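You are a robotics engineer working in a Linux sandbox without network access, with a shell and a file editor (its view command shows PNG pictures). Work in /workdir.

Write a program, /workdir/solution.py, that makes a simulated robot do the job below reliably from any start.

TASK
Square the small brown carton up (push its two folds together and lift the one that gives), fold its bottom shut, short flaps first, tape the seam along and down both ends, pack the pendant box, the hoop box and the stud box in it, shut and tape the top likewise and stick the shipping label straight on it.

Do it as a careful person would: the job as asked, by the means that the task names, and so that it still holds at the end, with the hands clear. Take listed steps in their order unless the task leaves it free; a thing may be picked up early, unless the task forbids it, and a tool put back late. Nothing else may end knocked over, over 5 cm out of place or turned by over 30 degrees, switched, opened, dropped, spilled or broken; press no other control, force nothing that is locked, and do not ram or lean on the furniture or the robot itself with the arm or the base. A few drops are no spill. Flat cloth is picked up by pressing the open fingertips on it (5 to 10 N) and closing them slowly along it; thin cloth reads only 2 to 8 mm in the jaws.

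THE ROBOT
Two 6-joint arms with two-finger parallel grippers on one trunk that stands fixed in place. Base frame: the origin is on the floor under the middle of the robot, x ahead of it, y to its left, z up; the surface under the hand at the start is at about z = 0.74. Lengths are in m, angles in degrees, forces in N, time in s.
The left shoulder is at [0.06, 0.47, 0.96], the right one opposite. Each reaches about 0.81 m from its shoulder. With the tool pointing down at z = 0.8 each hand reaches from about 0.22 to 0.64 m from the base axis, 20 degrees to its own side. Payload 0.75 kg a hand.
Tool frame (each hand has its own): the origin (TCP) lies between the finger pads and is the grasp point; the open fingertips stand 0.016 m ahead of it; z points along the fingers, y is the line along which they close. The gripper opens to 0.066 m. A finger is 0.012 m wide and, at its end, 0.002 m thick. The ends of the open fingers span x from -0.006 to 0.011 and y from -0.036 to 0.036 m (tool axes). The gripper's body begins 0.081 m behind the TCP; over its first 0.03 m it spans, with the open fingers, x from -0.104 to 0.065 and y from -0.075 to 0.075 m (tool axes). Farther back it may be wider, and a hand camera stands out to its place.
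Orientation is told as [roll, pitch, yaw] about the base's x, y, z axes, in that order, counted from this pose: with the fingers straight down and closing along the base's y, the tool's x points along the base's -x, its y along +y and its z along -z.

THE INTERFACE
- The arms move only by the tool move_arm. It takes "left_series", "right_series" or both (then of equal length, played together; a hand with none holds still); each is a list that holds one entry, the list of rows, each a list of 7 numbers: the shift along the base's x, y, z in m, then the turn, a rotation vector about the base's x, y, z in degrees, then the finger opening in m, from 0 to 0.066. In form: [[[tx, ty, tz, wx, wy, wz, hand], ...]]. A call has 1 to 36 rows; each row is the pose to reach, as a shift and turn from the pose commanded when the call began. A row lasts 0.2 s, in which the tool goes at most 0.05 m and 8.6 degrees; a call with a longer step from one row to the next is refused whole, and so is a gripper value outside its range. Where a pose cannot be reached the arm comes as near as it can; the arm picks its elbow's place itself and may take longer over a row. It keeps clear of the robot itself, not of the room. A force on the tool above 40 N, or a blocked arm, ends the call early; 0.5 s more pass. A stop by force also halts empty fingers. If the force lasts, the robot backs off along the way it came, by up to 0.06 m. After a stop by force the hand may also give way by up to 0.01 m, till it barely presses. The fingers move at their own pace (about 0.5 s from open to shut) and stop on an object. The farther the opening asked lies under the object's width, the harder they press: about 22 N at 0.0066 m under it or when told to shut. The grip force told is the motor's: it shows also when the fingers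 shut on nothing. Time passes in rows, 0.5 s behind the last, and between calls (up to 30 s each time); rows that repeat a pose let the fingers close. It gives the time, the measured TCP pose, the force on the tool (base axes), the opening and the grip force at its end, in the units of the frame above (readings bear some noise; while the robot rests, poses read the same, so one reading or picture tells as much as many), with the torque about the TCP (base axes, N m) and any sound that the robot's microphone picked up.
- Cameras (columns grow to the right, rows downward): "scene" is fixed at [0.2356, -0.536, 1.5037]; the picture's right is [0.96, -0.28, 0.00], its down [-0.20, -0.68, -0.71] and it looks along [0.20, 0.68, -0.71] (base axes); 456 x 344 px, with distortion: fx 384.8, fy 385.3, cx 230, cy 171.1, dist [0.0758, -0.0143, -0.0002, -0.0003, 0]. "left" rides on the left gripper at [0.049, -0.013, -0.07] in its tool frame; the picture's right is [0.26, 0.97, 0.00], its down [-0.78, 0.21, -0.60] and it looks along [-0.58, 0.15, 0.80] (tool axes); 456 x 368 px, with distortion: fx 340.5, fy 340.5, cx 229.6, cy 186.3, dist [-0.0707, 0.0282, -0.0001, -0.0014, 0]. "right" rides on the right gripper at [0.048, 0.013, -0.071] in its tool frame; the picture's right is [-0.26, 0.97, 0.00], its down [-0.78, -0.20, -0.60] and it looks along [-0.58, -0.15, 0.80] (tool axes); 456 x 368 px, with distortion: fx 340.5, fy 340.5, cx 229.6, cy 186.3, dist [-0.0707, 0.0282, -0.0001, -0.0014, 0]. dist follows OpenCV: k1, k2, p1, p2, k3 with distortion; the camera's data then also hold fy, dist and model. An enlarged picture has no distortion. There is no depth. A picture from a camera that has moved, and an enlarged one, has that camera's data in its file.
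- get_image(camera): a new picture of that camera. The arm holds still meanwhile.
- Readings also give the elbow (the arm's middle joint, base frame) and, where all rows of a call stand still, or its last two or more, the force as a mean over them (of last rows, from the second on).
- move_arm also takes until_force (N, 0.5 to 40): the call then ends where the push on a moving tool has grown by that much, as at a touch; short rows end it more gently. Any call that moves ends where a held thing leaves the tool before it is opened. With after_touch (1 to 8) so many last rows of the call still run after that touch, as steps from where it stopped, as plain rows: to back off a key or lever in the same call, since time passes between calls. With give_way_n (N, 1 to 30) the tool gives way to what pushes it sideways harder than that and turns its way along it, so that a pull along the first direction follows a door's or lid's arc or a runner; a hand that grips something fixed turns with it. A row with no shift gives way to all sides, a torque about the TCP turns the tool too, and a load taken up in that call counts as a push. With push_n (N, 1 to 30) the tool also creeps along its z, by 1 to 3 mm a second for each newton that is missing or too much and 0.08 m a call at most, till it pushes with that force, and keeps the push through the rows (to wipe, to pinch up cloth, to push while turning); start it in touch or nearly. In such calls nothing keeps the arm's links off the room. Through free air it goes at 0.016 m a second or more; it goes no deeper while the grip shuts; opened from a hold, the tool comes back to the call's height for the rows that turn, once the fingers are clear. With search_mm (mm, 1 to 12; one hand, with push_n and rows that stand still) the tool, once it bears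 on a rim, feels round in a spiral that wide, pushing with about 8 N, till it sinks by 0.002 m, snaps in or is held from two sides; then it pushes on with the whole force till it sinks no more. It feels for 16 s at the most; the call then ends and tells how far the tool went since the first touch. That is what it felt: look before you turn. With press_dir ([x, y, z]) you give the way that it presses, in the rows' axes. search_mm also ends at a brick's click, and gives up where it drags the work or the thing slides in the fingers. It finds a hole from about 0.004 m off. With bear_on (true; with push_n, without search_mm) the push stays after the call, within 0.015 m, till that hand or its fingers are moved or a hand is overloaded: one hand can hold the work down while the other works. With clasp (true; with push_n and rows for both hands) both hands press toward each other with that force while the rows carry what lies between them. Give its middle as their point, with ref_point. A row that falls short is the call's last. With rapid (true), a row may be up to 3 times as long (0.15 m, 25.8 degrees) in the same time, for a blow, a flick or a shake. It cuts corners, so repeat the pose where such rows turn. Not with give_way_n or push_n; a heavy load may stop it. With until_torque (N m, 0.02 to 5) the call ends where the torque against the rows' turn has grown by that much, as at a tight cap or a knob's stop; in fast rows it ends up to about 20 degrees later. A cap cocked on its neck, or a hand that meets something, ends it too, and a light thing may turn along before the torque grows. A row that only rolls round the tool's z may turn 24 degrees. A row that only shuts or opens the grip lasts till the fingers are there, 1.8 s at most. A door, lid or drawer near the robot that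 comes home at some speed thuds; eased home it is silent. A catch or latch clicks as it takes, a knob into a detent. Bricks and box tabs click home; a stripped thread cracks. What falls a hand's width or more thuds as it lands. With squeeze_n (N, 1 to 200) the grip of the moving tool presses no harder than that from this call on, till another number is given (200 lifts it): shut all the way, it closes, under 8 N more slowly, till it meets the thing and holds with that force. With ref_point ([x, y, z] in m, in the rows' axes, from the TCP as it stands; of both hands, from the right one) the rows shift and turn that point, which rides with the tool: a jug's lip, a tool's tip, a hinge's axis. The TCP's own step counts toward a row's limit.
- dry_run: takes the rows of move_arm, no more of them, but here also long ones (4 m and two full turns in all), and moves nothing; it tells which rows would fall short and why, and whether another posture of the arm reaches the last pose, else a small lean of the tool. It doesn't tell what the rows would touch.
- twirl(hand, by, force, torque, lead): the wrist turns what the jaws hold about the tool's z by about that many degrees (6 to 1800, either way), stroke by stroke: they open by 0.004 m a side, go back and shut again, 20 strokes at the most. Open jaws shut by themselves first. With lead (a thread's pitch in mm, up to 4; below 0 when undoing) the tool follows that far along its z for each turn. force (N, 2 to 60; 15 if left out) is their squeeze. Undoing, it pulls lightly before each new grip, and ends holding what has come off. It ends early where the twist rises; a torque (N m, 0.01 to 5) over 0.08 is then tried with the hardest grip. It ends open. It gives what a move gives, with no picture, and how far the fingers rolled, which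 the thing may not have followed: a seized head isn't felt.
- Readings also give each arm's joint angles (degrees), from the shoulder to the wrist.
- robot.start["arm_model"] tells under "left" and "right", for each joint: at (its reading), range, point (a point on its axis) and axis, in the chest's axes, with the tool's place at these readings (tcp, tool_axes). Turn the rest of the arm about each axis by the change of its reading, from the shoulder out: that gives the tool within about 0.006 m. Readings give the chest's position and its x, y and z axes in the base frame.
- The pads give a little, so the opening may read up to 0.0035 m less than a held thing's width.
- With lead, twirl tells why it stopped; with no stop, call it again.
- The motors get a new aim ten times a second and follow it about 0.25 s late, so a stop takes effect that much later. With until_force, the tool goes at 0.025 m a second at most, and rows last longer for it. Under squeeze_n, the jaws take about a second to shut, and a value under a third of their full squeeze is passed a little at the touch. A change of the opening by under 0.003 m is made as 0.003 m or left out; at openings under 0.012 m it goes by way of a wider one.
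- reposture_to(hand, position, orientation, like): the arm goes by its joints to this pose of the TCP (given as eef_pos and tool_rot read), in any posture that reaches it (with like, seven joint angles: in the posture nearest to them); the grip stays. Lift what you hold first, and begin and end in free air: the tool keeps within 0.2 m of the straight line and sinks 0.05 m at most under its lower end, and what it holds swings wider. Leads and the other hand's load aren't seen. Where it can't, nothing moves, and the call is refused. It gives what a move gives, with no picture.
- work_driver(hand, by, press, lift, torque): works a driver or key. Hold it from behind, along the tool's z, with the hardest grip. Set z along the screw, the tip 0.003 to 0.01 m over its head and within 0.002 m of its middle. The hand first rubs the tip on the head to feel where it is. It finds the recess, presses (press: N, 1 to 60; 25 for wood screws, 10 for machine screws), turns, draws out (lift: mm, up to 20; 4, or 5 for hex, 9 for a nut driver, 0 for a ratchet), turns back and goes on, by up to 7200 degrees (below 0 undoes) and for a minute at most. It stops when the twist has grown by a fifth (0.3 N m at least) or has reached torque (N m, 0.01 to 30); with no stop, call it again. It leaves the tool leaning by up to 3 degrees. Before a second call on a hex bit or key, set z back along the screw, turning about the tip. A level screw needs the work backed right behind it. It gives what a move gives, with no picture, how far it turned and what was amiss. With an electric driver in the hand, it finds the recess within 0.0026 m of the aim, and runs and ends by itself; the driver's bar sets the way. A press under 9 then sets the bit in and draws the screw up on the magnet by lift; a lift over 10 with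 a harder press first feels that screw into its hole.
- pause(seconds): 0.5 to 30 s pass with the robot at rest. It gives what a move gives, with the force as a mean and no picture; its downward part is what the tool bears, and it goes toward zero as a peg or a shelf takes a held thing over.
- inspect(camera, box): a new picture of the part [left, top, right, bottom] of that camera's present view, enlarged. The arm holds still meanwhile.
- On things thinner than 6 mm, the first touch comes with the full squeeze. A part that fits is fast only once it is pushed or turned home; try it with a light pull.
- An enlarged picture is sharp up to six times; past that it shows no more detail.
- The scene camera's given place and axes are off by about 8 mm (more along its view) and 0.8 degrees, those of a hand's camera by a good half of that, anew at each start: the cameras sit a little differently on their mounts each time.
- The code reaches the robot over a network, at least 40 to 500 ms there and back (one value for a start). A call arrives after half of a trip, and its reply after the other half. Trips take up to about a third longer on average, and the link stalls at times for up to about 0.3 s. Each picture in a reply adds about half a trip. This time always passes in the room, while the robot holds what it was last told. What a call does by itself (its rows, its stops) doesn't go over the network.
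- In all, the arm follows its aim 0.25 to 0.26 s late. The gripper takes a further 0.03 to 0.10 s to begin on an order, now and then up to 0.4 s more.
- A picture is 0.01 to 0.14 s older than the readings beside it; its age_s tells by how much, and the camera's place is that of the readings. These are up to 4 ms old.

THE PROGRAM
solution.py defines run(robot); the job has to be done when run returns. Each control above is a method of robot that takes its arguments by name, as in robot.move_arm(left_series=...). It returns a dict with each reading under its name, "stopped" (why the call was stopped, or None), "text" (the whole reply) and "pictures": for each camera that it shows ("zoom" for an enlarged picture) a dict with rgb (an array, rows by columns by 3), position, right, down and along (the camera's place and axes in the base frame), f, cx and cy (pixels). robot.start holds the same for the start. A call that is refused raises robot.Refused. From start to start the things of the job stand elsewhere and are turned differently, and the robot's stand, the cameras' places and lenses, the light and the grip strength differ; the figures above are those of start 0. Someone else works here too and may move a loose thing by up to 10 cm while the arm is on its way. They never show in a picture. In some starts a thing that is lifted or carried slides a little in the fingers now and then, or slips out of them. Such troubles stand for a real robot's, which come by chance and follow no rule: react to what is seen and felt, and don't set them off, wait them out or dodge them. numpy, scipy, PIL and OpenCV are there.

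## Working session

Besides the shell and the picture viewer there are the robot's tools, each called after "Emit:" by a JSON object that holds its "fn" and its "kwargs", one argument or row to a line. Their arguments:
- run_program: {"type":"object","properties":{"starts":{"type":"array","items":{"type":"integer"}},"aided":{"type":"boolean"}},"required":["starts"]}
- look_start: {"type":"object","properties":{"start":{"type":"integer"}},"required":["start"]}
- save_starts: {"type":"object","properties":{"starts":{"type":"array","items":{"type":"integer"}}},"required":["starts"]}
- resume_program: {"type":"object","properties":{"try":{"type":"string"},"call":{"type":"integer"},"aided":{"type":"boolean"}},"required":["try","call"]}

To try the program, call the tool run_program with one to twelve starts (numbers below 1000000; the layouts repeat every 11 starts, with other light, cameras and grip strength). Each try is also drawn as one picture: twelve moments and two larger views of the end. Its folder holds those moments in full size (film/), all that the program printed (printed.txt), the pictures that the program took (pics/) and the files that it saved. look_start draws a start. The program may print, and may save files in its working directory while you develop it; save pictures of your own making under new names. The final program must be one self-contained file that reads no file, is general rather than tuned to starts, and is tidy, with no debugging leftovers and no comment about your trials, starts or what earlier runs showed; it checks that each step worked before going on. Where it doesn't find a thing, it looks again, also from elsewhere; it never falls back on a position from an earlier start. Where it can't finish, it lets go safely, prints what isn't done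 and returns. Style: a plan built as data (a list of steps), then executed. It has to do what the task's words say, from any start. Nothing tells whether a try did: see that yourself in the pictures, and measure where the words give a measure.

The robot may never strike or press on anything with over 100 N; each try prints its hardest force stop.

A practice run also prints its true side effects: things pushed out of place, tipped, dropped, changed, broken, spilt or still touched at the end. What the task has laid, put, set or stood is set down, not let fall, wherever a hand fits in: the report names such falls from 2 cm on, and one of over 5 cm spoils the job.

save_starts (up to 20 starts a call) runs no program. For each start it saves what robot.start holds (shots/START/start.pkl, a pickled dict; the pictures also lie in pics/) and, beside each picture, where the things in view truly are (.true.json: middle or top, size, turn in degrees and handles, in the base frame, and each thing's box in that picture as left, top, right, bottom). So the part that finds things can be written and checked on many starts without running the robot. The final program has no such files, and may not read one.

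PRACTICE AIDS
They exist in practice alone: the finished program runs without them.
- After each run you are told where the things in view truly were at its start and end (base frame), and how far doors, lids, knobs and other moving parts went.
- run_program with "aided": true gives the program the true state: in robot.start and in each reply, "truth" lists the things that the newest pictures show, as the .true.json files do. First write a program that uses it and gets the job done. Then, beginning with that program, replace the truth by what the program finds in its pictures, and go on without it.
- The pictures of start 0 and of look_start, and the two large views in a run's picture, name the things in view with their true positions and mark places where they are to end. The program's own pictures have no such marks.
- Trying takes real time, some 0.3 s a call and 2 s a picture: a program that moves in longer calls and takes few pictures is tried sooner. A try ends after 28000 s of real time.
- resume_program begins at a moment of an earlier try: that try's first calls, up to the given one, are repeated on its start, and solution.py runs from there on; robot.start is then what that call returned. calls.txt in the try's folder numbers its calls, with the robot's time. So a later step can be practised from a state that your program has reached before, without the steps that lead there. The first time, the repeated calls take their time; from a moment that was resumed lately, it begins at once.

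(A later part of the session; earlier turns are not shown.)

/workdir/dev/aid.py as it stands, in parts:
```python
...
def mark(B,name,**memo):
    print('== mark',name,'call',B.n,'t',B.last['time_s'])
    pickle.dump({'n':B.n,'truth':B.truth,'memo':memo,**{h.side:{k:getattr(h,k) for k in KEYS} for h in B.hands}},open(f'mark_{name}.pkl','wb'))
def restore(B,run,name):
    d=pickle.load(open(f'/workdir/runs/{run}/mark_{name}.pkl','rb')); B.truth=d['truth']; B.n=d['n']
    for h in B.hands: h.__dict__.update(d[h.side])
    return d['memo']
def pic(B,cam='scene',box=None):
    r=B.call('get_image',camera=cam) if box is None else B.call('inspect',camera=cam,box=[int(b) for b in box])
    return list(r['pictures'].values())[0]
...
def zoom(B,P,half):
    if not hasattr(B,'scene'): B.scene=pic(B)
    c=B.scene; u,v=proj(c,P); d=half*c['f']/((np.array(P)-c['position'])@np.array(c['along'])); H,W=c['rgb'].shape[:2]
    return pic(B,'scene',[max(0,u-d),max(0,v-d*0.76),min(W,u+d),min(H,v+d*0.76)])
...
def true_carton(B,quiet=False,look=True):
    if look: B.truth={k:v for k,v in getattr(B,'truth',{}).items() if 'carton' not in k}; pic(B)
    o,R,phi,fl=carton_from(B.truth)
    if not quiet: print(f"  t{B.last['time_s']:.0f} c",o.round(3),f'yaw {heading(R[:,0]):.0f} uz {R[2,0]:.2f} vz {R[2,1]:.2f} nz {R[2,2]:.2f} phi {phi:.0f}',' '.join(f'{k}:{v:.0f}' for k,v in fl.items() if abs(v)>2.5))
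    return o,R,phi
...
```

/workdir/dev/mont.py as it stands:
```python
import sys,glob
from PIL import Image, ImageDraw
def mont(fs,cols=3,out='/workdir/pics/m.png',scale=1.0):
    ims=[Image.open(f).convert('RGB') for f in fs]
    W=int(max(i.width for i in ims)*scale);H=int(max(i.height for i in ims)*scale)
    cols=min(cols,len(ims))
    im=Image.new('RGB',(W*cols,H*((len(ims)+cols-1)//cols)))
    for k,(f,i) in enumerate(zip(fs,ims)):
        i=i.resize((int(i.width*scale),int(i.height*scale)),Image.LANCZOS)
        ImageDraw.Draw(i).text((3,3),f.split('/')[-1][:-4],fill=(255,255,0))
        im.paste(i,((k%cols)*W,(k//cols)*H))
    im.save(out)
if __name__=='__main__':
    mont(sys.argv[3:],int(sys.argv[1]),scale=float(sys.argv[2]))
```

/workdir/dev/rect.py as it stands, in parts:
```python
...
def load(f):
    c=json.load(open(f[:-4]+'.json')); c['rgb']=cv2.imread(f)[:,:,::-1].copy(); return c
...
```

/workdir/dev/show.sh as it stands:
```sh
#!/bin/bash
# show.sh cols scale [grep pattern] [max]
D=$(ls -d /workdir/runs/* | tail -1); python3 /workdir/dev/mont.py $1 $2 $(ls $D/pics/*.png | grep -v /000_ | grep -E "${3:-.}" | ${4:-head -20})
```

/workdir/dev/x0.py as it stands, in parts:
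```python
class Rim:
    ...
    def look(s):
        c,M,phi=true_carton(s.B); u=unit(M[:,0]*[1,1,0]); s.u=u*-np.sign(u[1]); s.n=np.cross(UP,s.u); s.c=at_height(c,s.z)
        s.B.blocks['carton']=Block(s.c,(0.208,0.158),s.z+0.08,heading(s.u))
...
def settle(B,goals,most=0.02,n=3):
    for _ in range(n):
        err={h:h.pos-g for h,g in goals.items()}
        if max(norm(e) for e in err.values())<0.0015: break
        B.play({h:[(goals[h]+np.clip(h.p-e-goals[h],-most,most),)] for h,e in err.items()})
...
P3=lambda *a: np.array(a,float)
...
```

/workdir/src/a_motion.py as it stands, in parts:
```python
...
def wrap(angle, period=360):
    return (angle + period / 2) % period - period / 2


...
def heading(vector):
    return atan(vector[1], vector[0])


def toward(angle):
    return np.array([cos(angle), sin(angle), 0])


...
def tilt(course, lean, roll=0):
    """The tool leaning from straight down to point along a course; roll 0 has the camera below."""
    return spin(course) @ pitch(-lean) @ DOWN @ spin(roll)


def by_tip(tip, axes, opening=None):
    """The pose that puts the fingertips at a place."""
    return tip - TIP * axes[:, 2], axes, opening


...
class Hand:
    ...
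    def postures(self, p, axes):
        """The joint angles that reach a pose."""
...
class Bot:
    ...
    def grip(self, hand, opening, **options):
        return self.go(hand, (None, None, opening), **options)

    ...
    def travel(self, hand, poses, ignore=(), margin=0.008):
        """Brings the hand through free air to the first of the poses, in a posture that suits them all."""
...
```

View /workdir/pics/m.png

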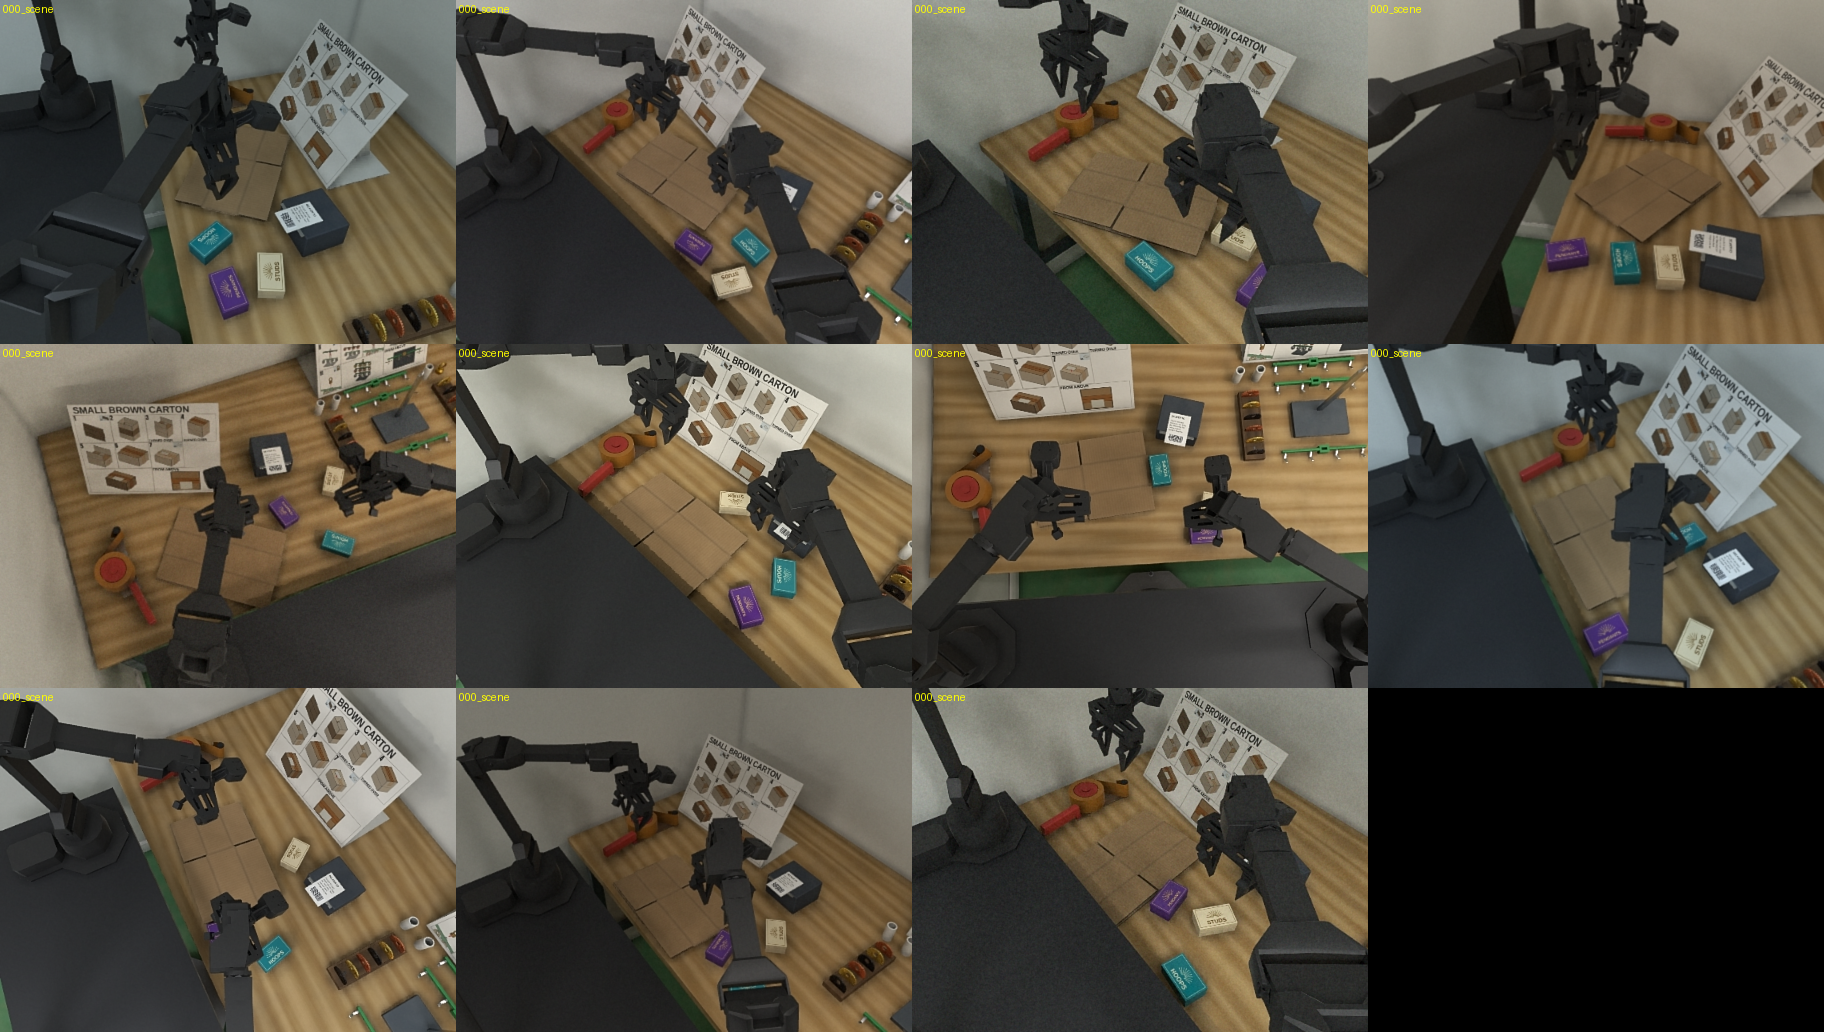

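```bash
cd /workdir; ls runs/002_start4/pics runs/003_start4/pics pics | head -60; cat runs/065_start7/printed.txt | tail -30; ls runs/065_start7; cat dev/last.sh
```

```text
pics:
m.png

runs/002_start4/pics:
000_left.json
000_left.png
000_right.json
000_right.png
000_scene.json
000_scene.png
001_zoom.json
001_zoom.png
002_zoom.json
002_zoom.png
003_zoom.json
003_zoom.png
004_zoom.json
004_zoom.png
005_zoom.json
005_zoom.png
006_zoom.json
006_zoom.png

runs/003_start4/pics:
000_left.json
000_left.png
000_right.json
000_right.png
000_scene.json
000_scene.png
002_left.json
002_left.png
004_left.json
004_left.png
007_left.json
007_left.png
011_left.json
011_left.png
  t461 c [ 0.359 -0.02   0.787] yaw -93 uz 0.00 vz 1.00 nz 0.00 phi 87 bB:90 rB:90
r [ 0.387 -0.034  0.881] lag [0 1 1] F [1 1 2] w 0.0530 [ 60.234  36.022  73.942 -22.401  61.802  72.971]
0.8 r [ 0.386 -0.035  0.801] lag [0 0 1] F [1 3 3] w 0.0530
  t473 c [ 0.359 -0.02   0.788] yaw -94 uz 0.00 vz 1.00 nz 0.00 phi 87 bB:90 fB:90 rB:90
0.79 r [ 0.386 -0.034  0.791] lag [-1  0  1] F [1 2 3] w 0.0530
  t474 c [ 0.359 -0.02   0.788] yaw -94 uz 0.00 vz 1.00 nz 0.00 phi 87 bB:90 fB:90 rB:90
0.785 r [ 0.386 -0.034  0.785] lag [-1  1  0] F [2 3 3] w 0.0530
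  t475 c [ 0.359 -0.02   0.788] yaw -94 uz -0.00 vz 1.00 nz 0.00 phi 87 bB:90 fB:90 lB:90 rB:90
    [('pendant box', [0.551, -0.044, 0.757], 3, 0), ('stud box', [0.013, 0.019, 0.767], -3, 0)]
    [('pendant box', [0.551, -0.044, 0.757], 3, 0), ('stud box', [0.011, 0.019, 0.763], -3, 5)]
r [0.387 0.008 0.795] lag [-2  6 10] F [ -6 -11   9] w 0.0070
r [ 0.383 -0.022  0.797] lag [-3 10 12] F [ 4 12  2] w 0.0655
  t490 c [ 0.356 -0.046  0.788] yaw -97 uz -0.00 vz 1.00 nz 0.00 phi 87 fB:90 lB:90 rB:90
    [('pendant box', [0.526, -0.014, 0.757], 3, 0), ('stud box', [0.033, 0.019, 0.764], -4, 0)]
r [ 0.301 -0.388  0.773] lag [2 1 0] F [ 1 -2  7] w 0.0545
  t515 c [ 0.356 -0.046  0.788] yaw -97 uz -0.00 vz 1.00 nz 0.00 phi 87 bB:90 rB:90
r [ 0.385 -0.035  0.88 ] lag [0 1 0] F [1 2 2] w 0.0542 [ 60.438  36.487  73.105 -22.71   63.376  76.148]
0.8 r [ 0.385 -0.032  0.813] lag [ 0  4 13] F [-5 -5 16] w 0.0542
  t527 c [ 0.355 -0.047  0.787] yaw -96 uz 0.00 vz 1.00 nz 0.00 phi 87 bB:90 fB:90 rB:90
0.79 r [ 0.386 -0.025  0.813] lag [ 1 11 23] F [-5 -4 20] w 0.0545
  t529 c [ 0.355 -0.047  0.787] yaw -96 uz 0.00 vz 1.00 nz 0.00 phi 87 bB:90 fB:90 rB:90
0.785 r [ 0.386 -0.02   0.812] lag [ 1 16 27] F [-3 -2 20] w 0.0542
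  t530 c [ 0.355 -0.047  0.787] yaw -96 uz 0.00 vz 1.00 nz 0.00 phi 87 bB:90 fB:90 rB:90
    [('pendant box', [-0.03, 0.017, 0.794], -5, 2), ('stud box', [0.023, 0.018, 0.772], -2, 30)]
    [('pendant box', [-0.024, 0.016, 0.778], -4, 40), ('stud box', [0.035, 0.019, 0.764], -3, 0)]
r [ 0.385 -0.07   0.8  ] lag [ 4  3 15] F [4 7 6] w 0.0070
r [ 0.39 -0.04  0.8 ] lag [ 5 -2 15] F [ -8 -13  15] w 0.0660
  t544 c [ 0.358 -0.043  0.788] yaw -97 uz -0.00 vz 1.00 nz 0.00 phi 87 fB:90 lB:90 rB:90
    [('pendant box', [0.004, 0.016, 0.763], 1, 4), ('stud box', [0.067, 0.017, 0.764], -5, 0)]
== mark packed call 458 t 549.2
calls.txt
film
film.png
log.pkl
mark_packed.pkl
pics
printed.txt
solution.py
#!/bin/bash
D=$(ls -d /workdir/runs/* | tail -1); cut -c1-${2:-190} $D/printed.txt | tail -${1:-60}
```

```bash
cd /workdir; python3 dev/mont.py 3 1.2 runs/002_start4/pics/00[1-6]_zoom.png
```

```text
(no output)
```

View /workdir/pics/m.png

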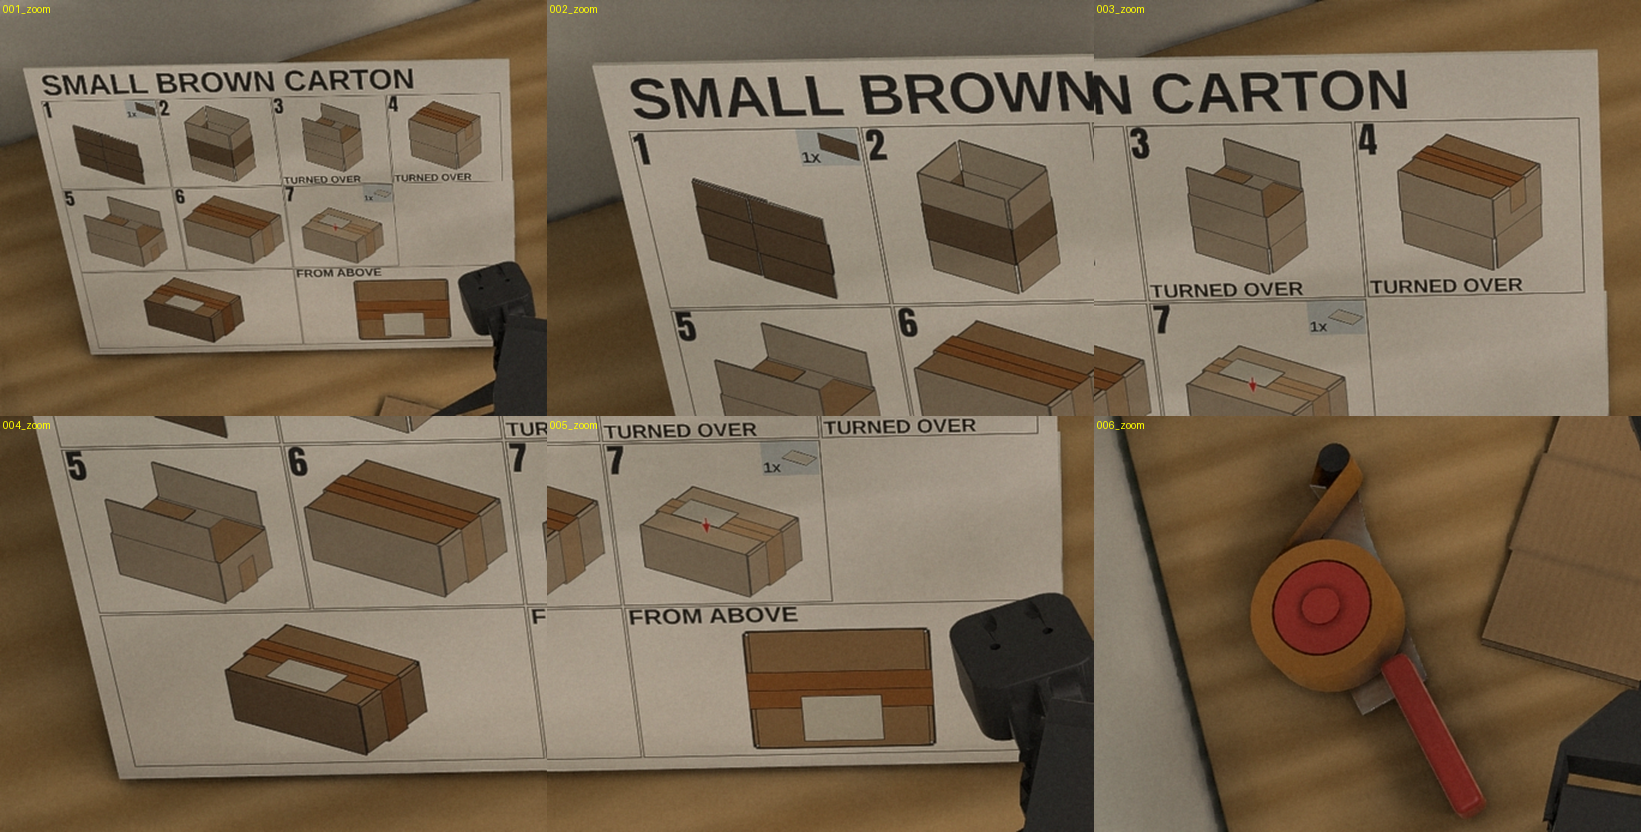

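```bash
cd /workdir; cp dev/x.py dev/x065.py
cat > dev/x.py <<'E'
exec(open('/workdir/dev/x0.py').read())
def label(B):
    t=B.truth['shipping label']; print('   label',t['centre'],'yaw %.1f'%t['yaw'],t['tilt'],t.get('foot_top_z'),t['size']); return np.array(t['centre']),toward(t['yaw']+90)
def run(robot):
    B=Bot(robot); L,R=B.hands; restore(B,'059_start7','down')
    K=Rim(B,0.9035); print(L,R)
    A=tilt(90,70,180); at=lambda y,z=0.84:by_tip(P3(K.c[0]-0.02,y,z),A,OPEN)
    T=[at(-0.04),at(0.09)]
    B.travel(R,T,ignore=['carton']); B.fly(R,(R.p,)); B.go(R,T[1],step=0.008); B.fly(R,at(0.0)); K.look()
    c,d=label(B); tip=c-0.045*d
    A=tilt(heading(d),62,90); print(A)
    at=lambda s,z=0,w=None:(tip+s*d+z*UP-0.013*A[:,2],A,w)
    T=[at(-0.04,0.02,0.024),at(-0.015,0.007),at(0.012)]
    B.travel(R,T); B.fly(R,T[1]); print(R.q); pic(B,'right'); B.go(R,T[2],step=0.005); settle(B,{R:T[2][0]}); print(R); zoom(B,c-0.03*d,0.08); pic(B,'right')
    mark(B,'atlabel')
    B.grip(R,0); print(R); pic(B,'right'); label(B)
    for s,z in ((0.008,0.008),(0.0,0.02),(-0.01,0.04),(-0.03,0.07)):
        B.go(R,at(s,z),step=0.004); print(R); zoom(B,c-0.03*d+0.02*UP,0.1); label(B)
    pic(B,'right')
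    mark(B,'label')
E
python3 dev/fake.py 059_start7 down
```

```text
  t0 c [0.385 0.1   0.861] yaw -102 uz 0.00 vz -1.00 nz -0.00 phi 87 bB:90 fB:90 lB:90 rB:90
l [0.36 0.33 1.  ] lag [0 0 0] F [0 0 0] w 0.0500 r [ 0.33 -0.35  1.  ] lag [0 0 0] F [1 1 1] w 0.0660
  t0 c [0.385 0.1   0.861] yaw -102 uz 0.00 vz -1.00 nz -0.00 phi 87 bB:90 fB:90 lB:90 rB:90
   label [ 0.576 -0.079  0.815] yaw -92.9 0 [0.814, 0.816] [0.06, 0.09, 0.0]
[[ 0.051  0.469  0.882]
 [ 0.999 -0.024 -0.045]
 [-0.     0.883 -0.469]]Traceback (most recent call last):
  File "/workdir/dev/fake.py", line 46, in <module>
    run(F); print('calls',F.calls,'rows',F.rows,'pics',F.pics)
    ~~~^^^
  File "<string>", line 14, in run
  File "/workdir/src/a_motion.py", line 330, in travel
    raise Failed(f'the {hand.side} hand has no posture for {np.round(poses[0][0], 3)}')
Failed: the right hand has no posture for [ 0.479 -0.074  0.841]
```

```bash
cd /workdir; cat > dev/t2.py <<'E'
exec(open('/workdir/dev/aid.py').read())
class R_: pass
r=R_(); r.start=pickle.load(open('/workdir/shots/7/start.pkl','rb')); B=Bot(r); L,R=B.hands
import json
for k in range(11):
    T={}
    for f in glob.glob(f'/workdir/shots/{k}/pics/*.true.json'):
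        for t in json.load(open(f))['things']: T[t['name']]=t
    if 'shipping label' not in T: print(k,'none'); continue
    t=T['shipping label']; d=toward(t['yaw']+90); tip=np.array(t['centre'])-0.045*d
    print(k,tip,heading(d).round())
    for h in B.hands:
        for roll in (90,-90):
            A=tilt(heading(d),60,roll); print('    ',h.side,roll,[q.round().astype(int).tolist() for q in h.postures(tip,A)])
print('lay')
for h,c in ((R,76),(L,-104),(R,90),(L,-90)):
  for roll in (90,-90):
    A=tilt(c,62,roll); print('    ',h.side,c,roll,[q.round().astype(int).tolist() for q in h.postures(P:=np.array([0.36,0.15,0.84])-0.04*toward(c),A)])
E
python3 dev/t2.py
```

```text
  File "/workdir/dev/t2.py", line 18
    A=tilt(c,62,roll); print('    ',h.side,c,roll,[q.round().astype(int).tolist() for q in h.postures(P:=np.array([0.36,0.15,0.84])-0.04*toward(c),A)])
                                                                                                      ^^^^^^^^^^^^^^^^^^^^^^^^^^^^^^^^^^^^^^^^^^^^
SyntaxError: assignment expression cannot be used in a comprehension iterable expression
```

```bash
cd /workdir; sed -i 's/P:=//' dev/t2.py; python3 dev/t2.py
```

```text
0 [ 0.491 -0.066  0.815] 5.0
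     left 90 []
     left -90 []
     right 90 [[56, 46, 90, -93, 43, -144], [56, 46, 90, 87, -43, 36]]
     right -90 [[56, 46, 90, -93, 43, 36], [56, 46, 90, 87, -43, -144]]
1 [ 0.492 -0.114  0.815] 13.0
     left 90 []
     left -90 []
     right 90 [[50, 39, 105, -116, 36, -128], [50, 39, 105, 64, -36, 52]]
     right -90 [[50, 39, 105, -116, 36, 52], [50, 39, 105, 64, -36, -128]]
2 [ 0.574 -0.08   0.815] -1.0
     left 90 []
     left -90 []
     right 90 [[49, 54, 72, -83, 42, -158], [49, 54, 72, 97, -42, 22]]
     right -90 [[49, 54, 72, -83, 42, 22], [49, 54, 72, 97, -42, -158]]
3 [ 0.564 -0.036  0.815] -6.0
     left 90 []
     left -90 []
     right 90 [[54, 62, 55, -71, 52, -168], [54, 62, 55, 109, -52, 12]]
     right -90 [[54, 62, 55, -71, 52, 12], [54, 62, 55, 109, -52, -168]]
4 [0.55  0.062 0.815] -11.0
     left 90 [[50, 49, 82, -97, 33, 30], [50, 49, 82, 83, -33, -150]]
     left -90 [[50, 49, 82, -97, 33, -150], [50, 49, 82, 83, -33, 30]]
     right 90 []
     right -90 []
5 [ 0.468 -0.05   0.815] 0.0
     left 90 [[66, 64, 50, -68, 58, 11], [66, 64, 50, 112, -58, -169]]
     left -90 [[66, 64, 50, -68, 58, -169], [66, 64, 50, 112, -58, 11]]
     right 90 [[61, 47, 85, -84, 49, -147], [61, 47, 85, 96, -49, 33]]
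     right -90 [[61, 47, 85, -84, 49, 33], [61, 47, 85, 96, -49, -147]]
6 [ 0.579 -0.072  0.815] -16.0
     left 90 []
     left -90 []
     right 90 [[52, 64, 51, -68, 60, -168], [52, 64, 51, 112, -60, 12]]
     right -90 [[52, 64, 51, -68, 60, 12], [52, 64, 51, 112, -60, -168]]
7 [ 0.518 -0.05   0.815] 0.0
     left 90 []
     left -90 []
     right 90 [[56, 51, 77, -83, 46, -154], [56, 51, 77, 97, -46, 26]]
     right -90 [[56, 51, 77, -83, 46, 26], [56, 51, 77, 97, -46, -154]]
8 [0.536 0.04  0.815] 4.0
     left 90 [[56, 57, 66, -76, 50, 19], [56, 57, 66, 104, -50, -161]]
     left -90 [[56, 57, 66, -76, 50, -161], [56, 57, 66, 104, -50, 19]]
     right 90 []
     right -90 []
9 [0.613 0.084 0.815] 0.0
     left 90 [[45, 58, 64, -80, 39, 14], [45, 58, 64, 100, -39, -166]]
     left -90 [[45, 58, 64, -80, 39, -166], [45, 58, 64, 100, -39, 14]]
     right 90 []
     right -90 []
10 [ 0.527 -0.006  0.815] -16.0
     left 90 [[55, 54, 71, -88, 33, 20], [55, 54, 71, 92, -33, -160]]
     left -90 [[55, 54, 71, -88, 33, -160], [55, 54, 71, 92, -33, 20]]
     right 90 []
     right -90 []
lay
     right 76 90 [[59, 45, 86, 128, 19, -48], [59, 45, 86, -52, -19, 132]]
     right 76 -90 [[59, 45, 86, 128, 19, 132], [59, 45, 86, -52, -19, -48]]
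     left -104 90 [[17, 31, 116, 77, 65, 127], [17, 31, 116, -103, -65, -53]]
     left -104 -90 [[17, 31, 116, 77, 65, -53], [17, 31, 116, -103, -65, 127]]
     right 90 90 [[53, 48, 79, 96, 32, -26], [53, 48, 79, -84, -32, 154]]
     right 90 -90 [[53, 48, 79, 96, 32, 154], [53, 48, 79, -84, -32, -26]]
     left -90 90 [[19, 26, 128, 94, 57, 120], [19, 26, 128, -86, -57, -60]]
     left -90 -90 [[19, 26, 128, 94, 57, -60], [19, 26, 128, -86, -57, 120]]
```

```bash
cd /workdir; sed -i "s/B.travel(R,T); B.fly(R,T\[1\]); print(R.q)/B.travel(R,T,ignore=['carton']); B.fly(R,T[1]); print(R.q)/; s/; print(A)$//" dev/x.py; python3 dev/fake.py 059_start7 down | tail -5
```

```text
   label [ 0.576 -0.079  0.815] yaw -92.9 0 [0.814, 0.816] [0.06, 0.09, 0.0]
r [ 0.484 -0.075  0.898] lag [-6 -1  6] F [1 1 1] w 0.0000
   label [ 0.576 -0.079  0.815] yaw -92.9 0 [0.814, 0.816] [0.06, 0.09, 0.0]
== mark label call 346 t 0.0
calls 15 rows 53 pics 12
```

Emit:
{"fn": "resume_program", "kwargs": {
  "try": "059_start7",
  "call": 319,
  "aided": true
}}

```text
start 7: the program ran to its end; ended at 421 s after 31 calls; force stops 0; side effects: order label is still touched; picture: runs/066_start7/film.png
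truly, at the start (base frame, m): pendant box middle [0.26, -0.044, 0.757], turned 0.0 degrees; small brown carton inside top [0.33, 0.275, 0.818], turned -90.0 degrees; hoop box middle [0.549, 0.082, 0.757], turned -180.0 degrees; stud box middle [0.413, -0.146, 0.757], turned 34.0 degrees; shipping label middle [0.563, -0.05, 0.815], turned -90.0 degrees; small brown carton right wall middle [0.37, 0.1, 0.744], turned to 2.0 degrees (shut 90.0, open 0.0); small brown carton left wall middle [0.37, 0.3, 0.748], turned to 2.0 degrees (shut 90.0, open 0.0); small brown carton back wall middle [0.37, 0.125, 0.751], turned to 178.0 degrees (shut 90.0, open 0.0); small brown carton right bottom flap middle [0.29, 0.1, 0.744], turned to -0.0 degrees (shut 90.0, open 0.0); small brown carton left top flap middle [0.45, 0.3, 0.748], turned to 0.0 degrees (shut 90.0, open 0.0); small brown carton front top flap middle [0.454, 0.275, 0.742], turned to 0.0 degrees (shut 90.0, open 0.0); small brown carton back bottom flap middle [0.286, 0.125, 0.751], turned to 0.0 degrees (shut 90.0, open 0.0); small brown carton right top flap middle [0.45, 0.1, 0.744], turned to -0.0 degrees (shut 90.0, open 0.0); small brown carton left bottom flap middle [0.29, 0.3, 0.748], turned to 0.0 degrees (shut 90.0, open 0.0); small brown carton back top flap middle [0.454, 0.125, 0.751], turned to 0.0 degrees (shut 90.0, open 0.0); small brown carton front bottom flap middle [0.286, 0.275, 0.742], turned to 0.0 degrees (shut 90.0, open 0.0)
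truly, at the end (base frame, m): small brown carton middle [0.302, 0.209, 0.861], turned -89.0 degrees; small brown carton inside top [0.378, 0.211, 0.901], turned -89.0 degrees; hoop box middle [0.549, 0.082, 0.757], turned -180.0 degrees; shipping label middle [0.514, -0.049, 0.862], turned -90.0 degrees; small brown carton left wall middle [0.376, 0.309, 0.861], turned to 87.4 degrees (shut 90.0, open 0.0); small brown carton front bottom flap middle [0.34, 0.21, 0.907], turned to 90.0 degrees (shut 90.0, open 0.0); label feeder middle [0.601, -0.05, 0.777], turned -90.0 degrees; small brown carton back bottom flap middle [0.417, 0.205, 0.907], turned to 89.9 degrees (shut 90.0, open 0.0); small brown carton right wall middle [0.38, 0.106, 0.861], turned to 87.4 degrees (shut 90.0, open 0.0); small brown carton right top flap middle [0.38, 0.106, 0.782], turned to -0.0 degrees (shut 90.0, open 0.0); small brown carton right bottom flap middle [0.381, 0.144, 0.903], turned to 89.7 degrees (shut 90.0, open 0.0); small brown carton back wall middle [0.455, 0.206, 0.861], turned to 92.6 degrees (shut 90.0, open 0.0); small brown carton left top flap middle [0.377, 0.309, 0.782], turned to 0.0 degrees (shut 90.0, open 0.0); small brown carton front top flap middle [0.302, 0.209, 0.778], turned to 0.8 degrees (shut 90.0, open 0.0); black fan pendant middle [0.505, -0.315, 0.77], turned -90.0 degrees; gold fan pendant middle [0.541, -0.315, 0.77], turned -90.0 degrees
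truly, parts that move: small brown carton right wall turns from 90 (shut) to 0 (open) degrees: 2 at the start, 2 to 87.4 on the way, 87.4 at the end; small brown carton left wall turns from 90 (shut) to 0 (open) degrees: 2 at the start, 2 to 87.4 on the way, 87.4 at the end; small brown carton back wall turns from 90 (shut) to 0 (open) degrees: 178 at the start, 92.6 to 178 on the way, 92.6 at the end; small brown carton right bottom flap turns from 90 (shut) to 0 (open) degrees: -0 at the start, -0 to 89.7 on the way, 89.7 at the end; small brown carton left top flap turns from 90 (shut) to 0 (open) degrees: 0 at the start, 0 to 0 on the way, 0 at the end; small brown carton front top flap turns from 90 (shut) to 0 (open) degrees: 0 at the start, 0 to 0.8 on the way, 0.8 at the end; small brown carton back bottom flap turns from 90 (shut) to 0 (open) degrees: 0 at the start, 0 to 89.9 on the way, 89.9 at the end; small brown carton right top flap turns from 90 (shut) to 0 (open) degrees: -0 at the start, -0 to -0 on the way, -0 at the end
  t388 c [0.374 0.11  0.861] yaw -101 uz -0.00 vz -1.00 nz -0.00 phi 87 bB:90 fB:90 lB:90 rB:90
l [0.362 0.327 1.005] lag [ 2 -3  5] F [ 0  1 -4] w 0.0500 r [ 0.329 -0.348  1.004] lag [-1  2  4] F [ 1  2 -1] w 0.0660
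  t399 c [0.391 0.198 0.861] yaw -90 uz -0.00 vz -1.00 nz -0.00 phi 87 bB:90 fB:90 rB:90
   label [ 0.57  -0.064  0.815] yaw -91.5 0 [0.814, 0.816] [0.06, 0.09, 0.0]
[ 57.57   47.562  83.382  94.296 -49.394  31.451]
r [ 0.526 -0.065  0.822] lag [-1  0 -3] F [-1 -2 -3] w 0.0240
== mark atlabel call 339 t 410.5
r [ 0.528 -0.064  0.83 ] lag [1 0 5] F [-4 -6  2] w 0.0000
   label [ 0.572 -0.064  0.822] yaw -91.5 0 [0.815, 0.83] [0.06, 0.09, 0.0]
r [ 0.525 -0.064  0.83 ] lag [ 3 -1  1] F [10 10 -5] w 0.0000
   label [ 0.568 -0.065  0.822] yaw -91.5 0 [0.815, 0.829] [0.06, 0.09, 0.0]
r [ 0.513 -0.062  0.836] lag [ 0  1 -5] F [ 8  9 -7] w 0.0000
   label [ 0.557 -0.062  0.825] yaw -91.5 11 [0.815, 0.836] [0.06, 0.09, 0.0]
r [ 0.503 -0.063  0.857] lag [ 0  0 -4] F [ 7  8 -5] w 0.0000
   label [ 0.543 -0.064  0.836] yaw -91.5 28 [0.815, 0.856] [0.06, 0.09, 0.0]
r [ 0.483 -0.062  0.888] lag [ 0  0 -3] F [ 6  9 -5] w 0.0000
   label [ 0.521 -0.062  0.862] yaw -91.5 35 [0.837, 0.887] [0.06, 0.09, 0.0]
== mark label call 350 t 420.2
```

```bash
cd /workdir; dev/show.sh 3 1.1 'right|zoom' 'tail -8'
```

```text
(no output)
```

View /workdir/pics/m.png

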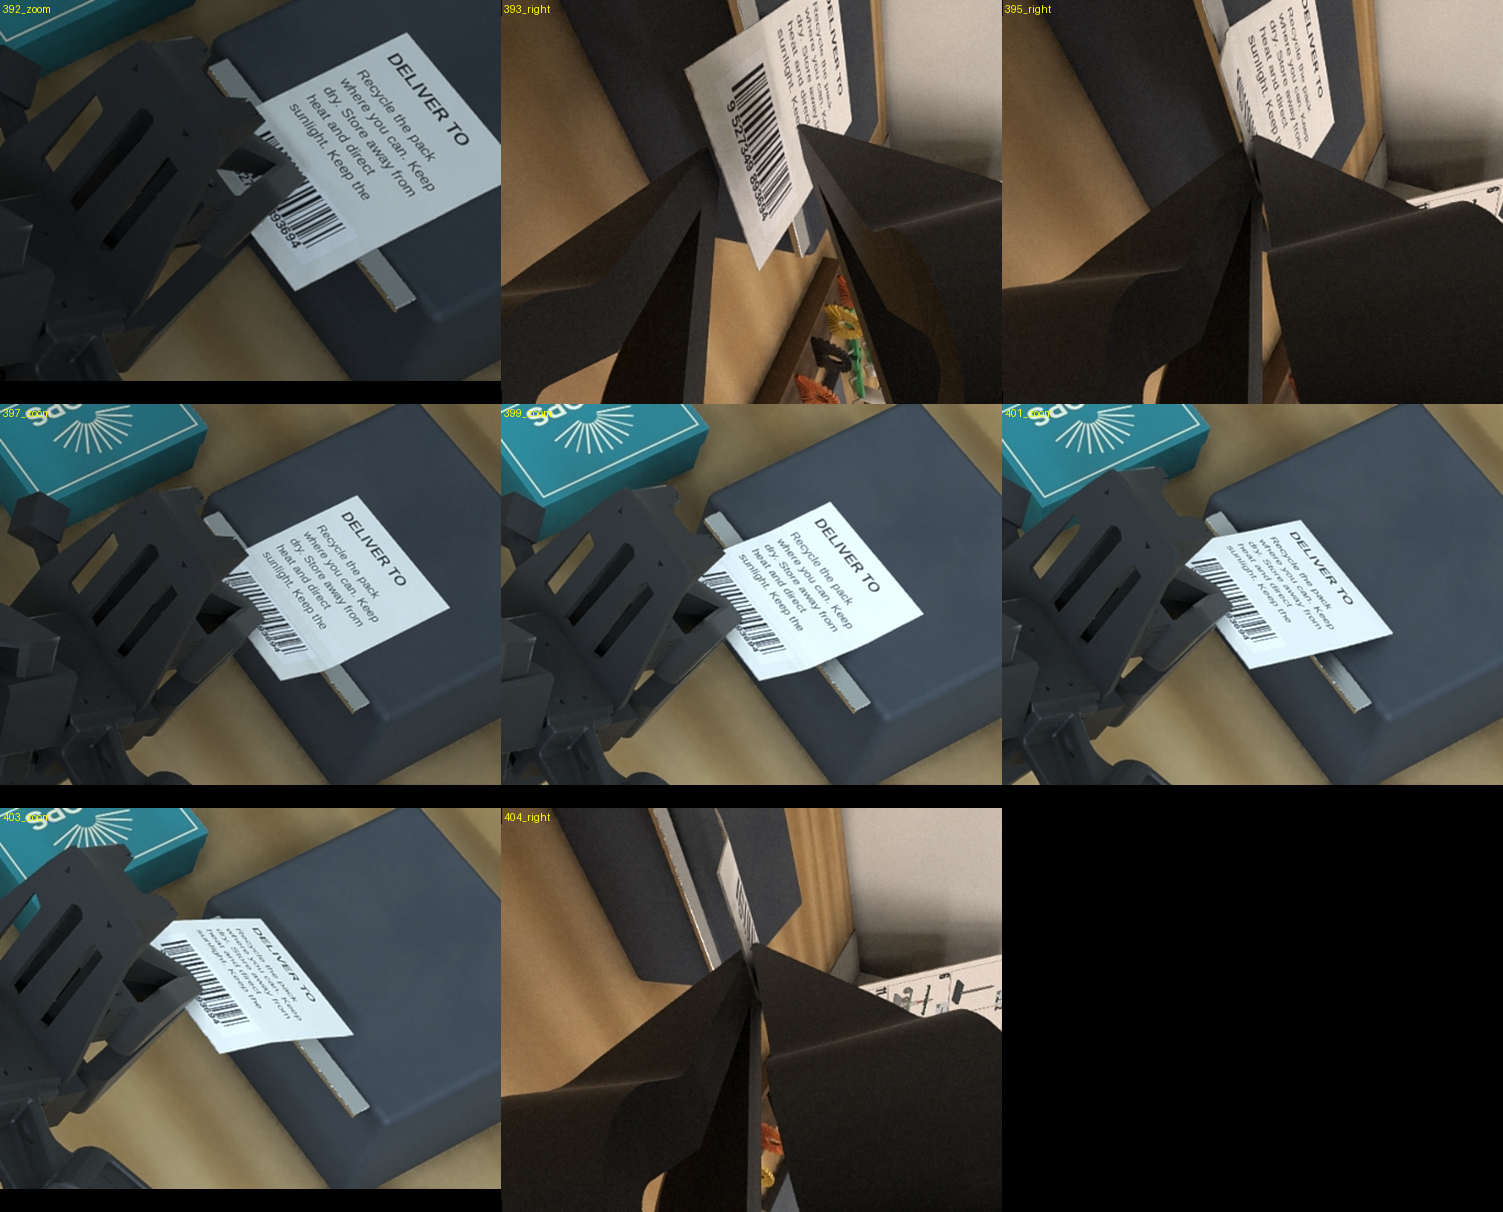

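```bash
cd /workdir; cat > dev/x.py <<'E'
exec(open('/workdir/dev/x0.py').read())
def run(robot):
    B=Bot(robot); L,R=B.hands; restore(B,'066_start7','label')
    K=Rim(B,0.9095)
    def label(look=0):
        zoom(B,K.c-0.038*K.n,0.11) if look else pic(B)
        t=B.truth['shipping label']; e=np.array(t['centre'])-K.c; print('   label u %.4f n %.4f'%(e@K.u,e@K.n),'yaw %.1f'%wrap(t['yaw']-heading(K.n),180),t['tilt'],t.get('foot_top_z'),R)
    def at(a,lean=62,back=0,w=None):
        A=tilt(heading(-K.u),lean,90); return K.c-0.038*K.n-0.045*K.u+arc(a,K.u,0.078)+back*K.u-0.013*A[:,2],A,w
    p,A,_=at(35)
    B.fly(R,(R.p+[-0.03,-0.03,0.1],)); print(R.q); B.fly(R,(p+0.025*UP,A)); print(R.q); B.fly(R,(p+0.012*UP,A),step=0.005); label(1)
    for a in (35,28,20,10,2):
        B.go(R,at(a,np.interp(a,[2,20],[68,62])),step=0.004); label(a in (28,10,2))
    mark(B,'laid')
    B.grip(R,0.012); label()
    for b in (0.008,0.016,0.03):
        B.go(R,at(2,68,b),step=0.003); label(b>0.01)
    B.fly(R,(R.p+0.04*K.u+0.03*UP,)); label(1); true_carton(B)
    mark(B,'left')
E
python3 dev/fake.py 066_start7 label | tail -22
```

```text
  t0 c [0.404 0.188 0.861] yaw -92 uz -0.00 vz -1.00 nz -0.00 phi 87 bB:90 fB:90 rB:90
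[ 60.451  22.359  93.302 107.335 -54.687  12.968]Traceback (most recent call last):
  File "/workdir/dev/fake.py", line 46, in <module>
    run(F); print('calls',F.calls,'rows',F.rows,'pics',F.pics)
    ~~~^^^
  File "<string>", line 11, in run
  File "/workdir/src/a_motion.py", line 296, in fly
    return self.play({hand: poses}, free=True, **options)
           ~~~~~~~~~^^^^^^^^^^^^^^^^^^^^^^^^^^^^^^^^^^^^^
  File "<string>", line 63, in play_
  File "/workdir/src/a_motion.py", line 257, in play
    rows = {h: self.rows(h, poses) for h, poses in zip(hands, dense)}
               ~~~~~~~~~^^^^^^^^^^
  File "/workdir/src/a_motion.py", line 281, in rows
    raise Failed(f'the {hand.side} hand cannot reach {np.round(poses[len(path)][0], 3)}')
Failed: the right hand cannot reach [0.39  0.087 0.987]
```

```bash
cd /workdir; sed -i "s/B.fly(R,(p+0.025\*UP,A)); print(R.q)/B.travel(R,[(p+0.04*UP,A),at(2,68)],ignore=['carton']); B.fly(R,(p+0.025*UP,A)); print(R.q)/" dev/x.py; python3 dev/fake.py 066_start7 label | tail -22
```

```text
  t0 c [0.404 0.188 0.861] yaw -92 uz -0.00 vz -1.00 nz -0.00 phi 87 bB:90 fB:90 rB:90
[ 60.451  22.359  93.302 107.335 -54.687  12.968]
[56.451 43.178 58.143 56.073 34.116 22.858]
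   label u 0.2593 n 0.1305 yaw 88.8 35 [0.837, 0.887] r [0.365 0.159 0.972] lag [0 0 0] F [1 1 1] w 0.0000
   label u 0.2593 n 0.1305 yaw 88.8 35 [0.837, 0.887] r [0.365 0.159 0.96 ] lag [0 0 0] F [1 1 1] w 0.0000
   label u 0.2593 n 0.1305 yaw 88.8 35 [0.837, 0.887] r [0.365 0.154 0.969] lag [ 0  0 16] F [1 1 1] w 0.0000
   label u 0.2593 n 0.1305 yaw 88.8 35 [0.837, 0.887] r [0.365 0.149 0.959] lag [ 0  0 16] F [1 1 1] w 0.0000
   label u 0.2593 n 0.1305 yaw 88.8 35 [0.837, 0.887] r [0.365 0.145 0.928] lag [0 0 0] F [1 1 1] w 0.0000
   label u 0.2593 n 0.1305 yaw 88.8 35 [0.837, 0.887] r [0.364 0.144 0.917] lag [-1  0  0] F [1 1 1] w 0.0000
== mark laid call 369 t 0.0
   label u 0.2593 n 0.1305 yaw 88.8 35 [0.837, 0.887] r [0.364 0.144 0.917] lag [-1  0  0] F [1 1 1] w 0.0120
   label u 0.2593 n 0.1305 yaw 88.8 35 [0.837, 0.887] r [0.364 0.137 0.933] lag [-1  1 16] F [1 1 1] w 0.0120
   label u 0.2593 n 0.1305 yaw 88.8 35 [0.837, 0.887] r [0.364 0.129 0.933] lag [-1  1 16] F [1 1 1] w 0.0120
   label u 0.2593 n 0.1305 yaw 88.8 35 [0.837, 0.887] r [0.363 0.115 0.933] lag [-1  1 16] F [1 1 1] w 0.0120
   label u 0.2593 n 0.1305 yaw 88.8 35 [0.837, 0.887] r [0.361 0.074 0.961] lag [-1  0 14] F [1 1 1] w 0.0120
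  t0 c [0.404 0.188 0.861] yaw -92 uz -0.00 vz -1.00 nz -0.00 phi 87 bB:90 fB:90 rB:90
== mark left call 380 t 0.0
calls 16 rows 38 pics 14
```

Emit:
{"fn": "resume_program", "kwargs": {
  "try": "066_start7",
  "call": 350,
  "aided": true
}}

```text
start 7: the program ran to its end; ended at 446 s after 32 calls; force stops 0; side effects: order label is still touched; picture: runs/067_start7/film.png
truly, at the start (base frame, m): pendant box middle [0.26, -0.044, 0.757], turned 0.0 degrees; small brown carton inside top [0.33, 0.275, 0.818], turned -90.0 degrees; hoop box middle [0.549, 0.082, 0.757], turned -180.0 degrees; stud box middle [0.413, -0.146, 0.757], turned 34.0 degrees; shipping label middle [0.563, -0.05, 0.815], turned -90.0 degrees; small brown carton right wall middle [0.37, 0.1, 0.744], turned to 2.0 degrees (shut 90.0, open 0.0); small brown carton left wall middle [0.37, 0.3, 0.748], turned to 2.0 degrees (shut 90.0, open 0.0); small brown carton back wall middle [0.37, 0.125, 0.751], turned to 178.0 degrees (shut 90.0, open 0.0); small brown carton right bottom flap middle [0.29, 0.1, 0.744], turned to -0.0 degrees (shut 90.0, open 0.0); small brown carton left top flap middle [0.45, 0.3, 0.748], turned to 0.0 degrees (shut 90.0, open 0.0); small brown carton front top flap middle [0.454, 0.275, 0.742], turned to 0.0 degrees (shut 90.0, open 0.0); small brown carton back bottom flap middle [0.286, 0.125, 0.751], turned to 0.0 degrees (shut 90.0, open 0.0); small brown carton right top flap middle [0.45, 0.1, 0.744], turned to -0.0 degrees (shut 90.0, open 0.0); small brown carton left bottom flap middle [0.29, 0.3, 0.748], turned to 0.0 degrees (shut 90.0, open 0.0); small brown carton back top flap middle [0.454, 0.125, 0.751], turned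 to 0.0 degrees (shut 90.0, open 0.0); small brown carton front bottom flap middle [0.286, 0.275, 0.742], turned to 0.0 degrees (shut 90.0, open 0.0)
truly, at the end (base frame, m): small brown carton middle [0.298, 0.124, 0.861], turned -76.0 degrees; small brown carton inside top [0.372, 0.142, 0.901], turned -76.0 degrees; hoop box middle [0.549, 0.082, 0.757], turned -180.0 degrees; shipping label middle [0.328, 0.135, 0.924], turned 15.0 degrees; small brown carton front bottom flap middle [0.335, 0.133, 0.907], turned to 90.0 degrees (shut 90.0, open 0.0); small brown carton right bottom flap middle [0.39, 0.077, 0.903], turned to 89.7 degrees (shut 90.0, open 0.0); small brown carton back bottom flap middle [0.411, 0.145, 0.907], turned to 89.8 degrees (shut 90.0, open 0.0); small brown carton left bottom flap middle [0.357, 0.201, 0.903], turned to 89.7 degrees (shut 90.0, open 0.0); small brown carton right wall middle [0.397, 0.04, 0.861], turned to 87.4 degrees (shut 90.0, open 0.0); small brown carton back wall middle [0.448, 0.154, 0.861], turned to 92.6 degrees (shut 90.0, open 0.0); small brown carton left wall middle [0.349, 0.238, 0.861], turned to 87.4 degrees (shut 90.0, open 0.0); small brown carton front top flap middle [0.298, 0.124, 0.778], turned to 0.8 degrees (shut 90.0, open 0.0); small brown carton right top flap middle [0.397, 0.04, 0.782], turned to -0.0 degrees (shut 90.0, open 0.0); small brown carton left top flap middle [0.349, 0.238, 0.782], turned to 0.0 degrees (shut 90.0, open 0.0); red tape gun middle [0.409, 0.497, 0.769], turned 9.0 degrees; label feeder middle [0.601, -0.05, 0.777], turned -90.0 degrees
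truly, parts that move: small brown carton right wall turns from 90 (shut) to 0 (open) degrees: 2 at the start, 2 to 87.4 on the way, 87.4 at the end; small brown carton left wall turns from 90 (shut) to 0 (open) degrees: 2 at the start, 2 to 87.4 on the way, 87.4 at the end; small brown carton back wall turns from 90 (shut) to 0 (open) degrees: 178 at the start, 92.6 to 178 on the way, 92.6 at the end; small brown carton right bottom flap turns from 90 (shut) to 0 (open) degrees: -0 at the start, -0 to 89.7 on the way, 89.7 at the end; small brown carton left top flap turns from 90 (shut) to 0 (open) degrees: 0 at the start, 0 to 0 on the way, 0 at the end; small brown carton front top flap turns from 90 (shut) to 0 (open) degrees: 0 at the start, 0 to 0.9 on the way, 0.8 at the end; small brown carton back bottom flap turns from 90 (shut) to 0 (open) degrees: 0 at the start, 0 to 89.9 on the way, 89.8 at the end; small brown carton right top flap turns from 90 (shut) to 0 (open) degrees: -0 at the start, -0 to -0 on the way, -0 at the end
  t421 c [0.391 0.198 0.861] yaw -90 uz -0.00 vz -1.00 nz -0.00 phi 87 bB:90 fB:90 rB:90
[ 60.451  22.359  93.302 107.335 -54.687  12.968]
[57.642 44.036 56.557 55.362 34.745 23.659]
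   label u -0.0092 n -0.0370 yaw -0.2 35 [0.919, 0.969] r [0.357 0.167 0.972] lag [3 0 0] F [4 3 4] w 0.0000
   label u -0.0083 n -0.0391 yaw 0.8 36 [0.91, 0.961] r [0.355 0.167 0.962] lag [ 1 -1  2] F [2 2 3] w 0.0000
   label u -0.0073 n -0.0421 yaw 0.8 25 [0.909, 0.948] r [0.351 0.162 0.95 ] lag [-2 -1 -3] F [ 9 14 -3] w 0.0000
   label u -0.0054 n -0.0451 yaw 0.8 18 [0.909, 0.939] r [0.349 0.159 0.941] lag [-4  1 -1] F [ 8 14 -3] w 0.0000
   label u -0.0044 n -0.0441 yaw 0.8 8 [0.909, 0.928] r [0.349 0.156 0.93 ] lag [-4  2  2] F [0 2 3] w 0.0000
   label u -0.0044 n -0.0451 yaw 0.8 0 [0.909, 0.92] r [0.349 0.156 0.922] lag [-4  2  5] F [0 2 4] w 0.0000
== mark laid call 370 t 438.1
   label u -0.0024 n -0.0452 yaw 0.8 1 [0.909, 0.918] r [0.349 0.156 0.925] lag [-4  3  8] F [-1  0  6] w 0.0110
   label u 0.0036 n -0.0463 yaw 0.8 4 [0.912, 0.917] r [0.348 0.15  0.925] lag [-5  5  8] F [ 6 12  0] w 0.0115
   label u 0.0106 n -0.0474 yaw 1.8 4 [0.912, 0.917] r [0.347 0.142 0.925] lag [-6  5  8] F [ 5 11 -1] w 0.0115
   label u 0.0256 n -0.0478 yaw 1.8 4 [0.912, 0.917] r [0.347 0.127 0.925] lag [-6  4  8] F [ 6 11  0] w 0.0115
   label u 0.0715 n -0.0517 yaw 13.8 38 [0.909, 0.94] r [0.35  0.086 0.947] lag [-3  3  0] F [ 6 10 -4] w 0.0120
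  t446 c [0.384 0.129 0.861] yaw -78 uz -0.00 vz -1.00 nz -0.00 phi 87 bB:90 fB:90 lB:90 rB:90
== mark left call 381 t 445.6
```

```bash
cd /workdir; dev/show.sh 4 1.0 'zoom' 'tail -7'
```

```text
(no output)
```

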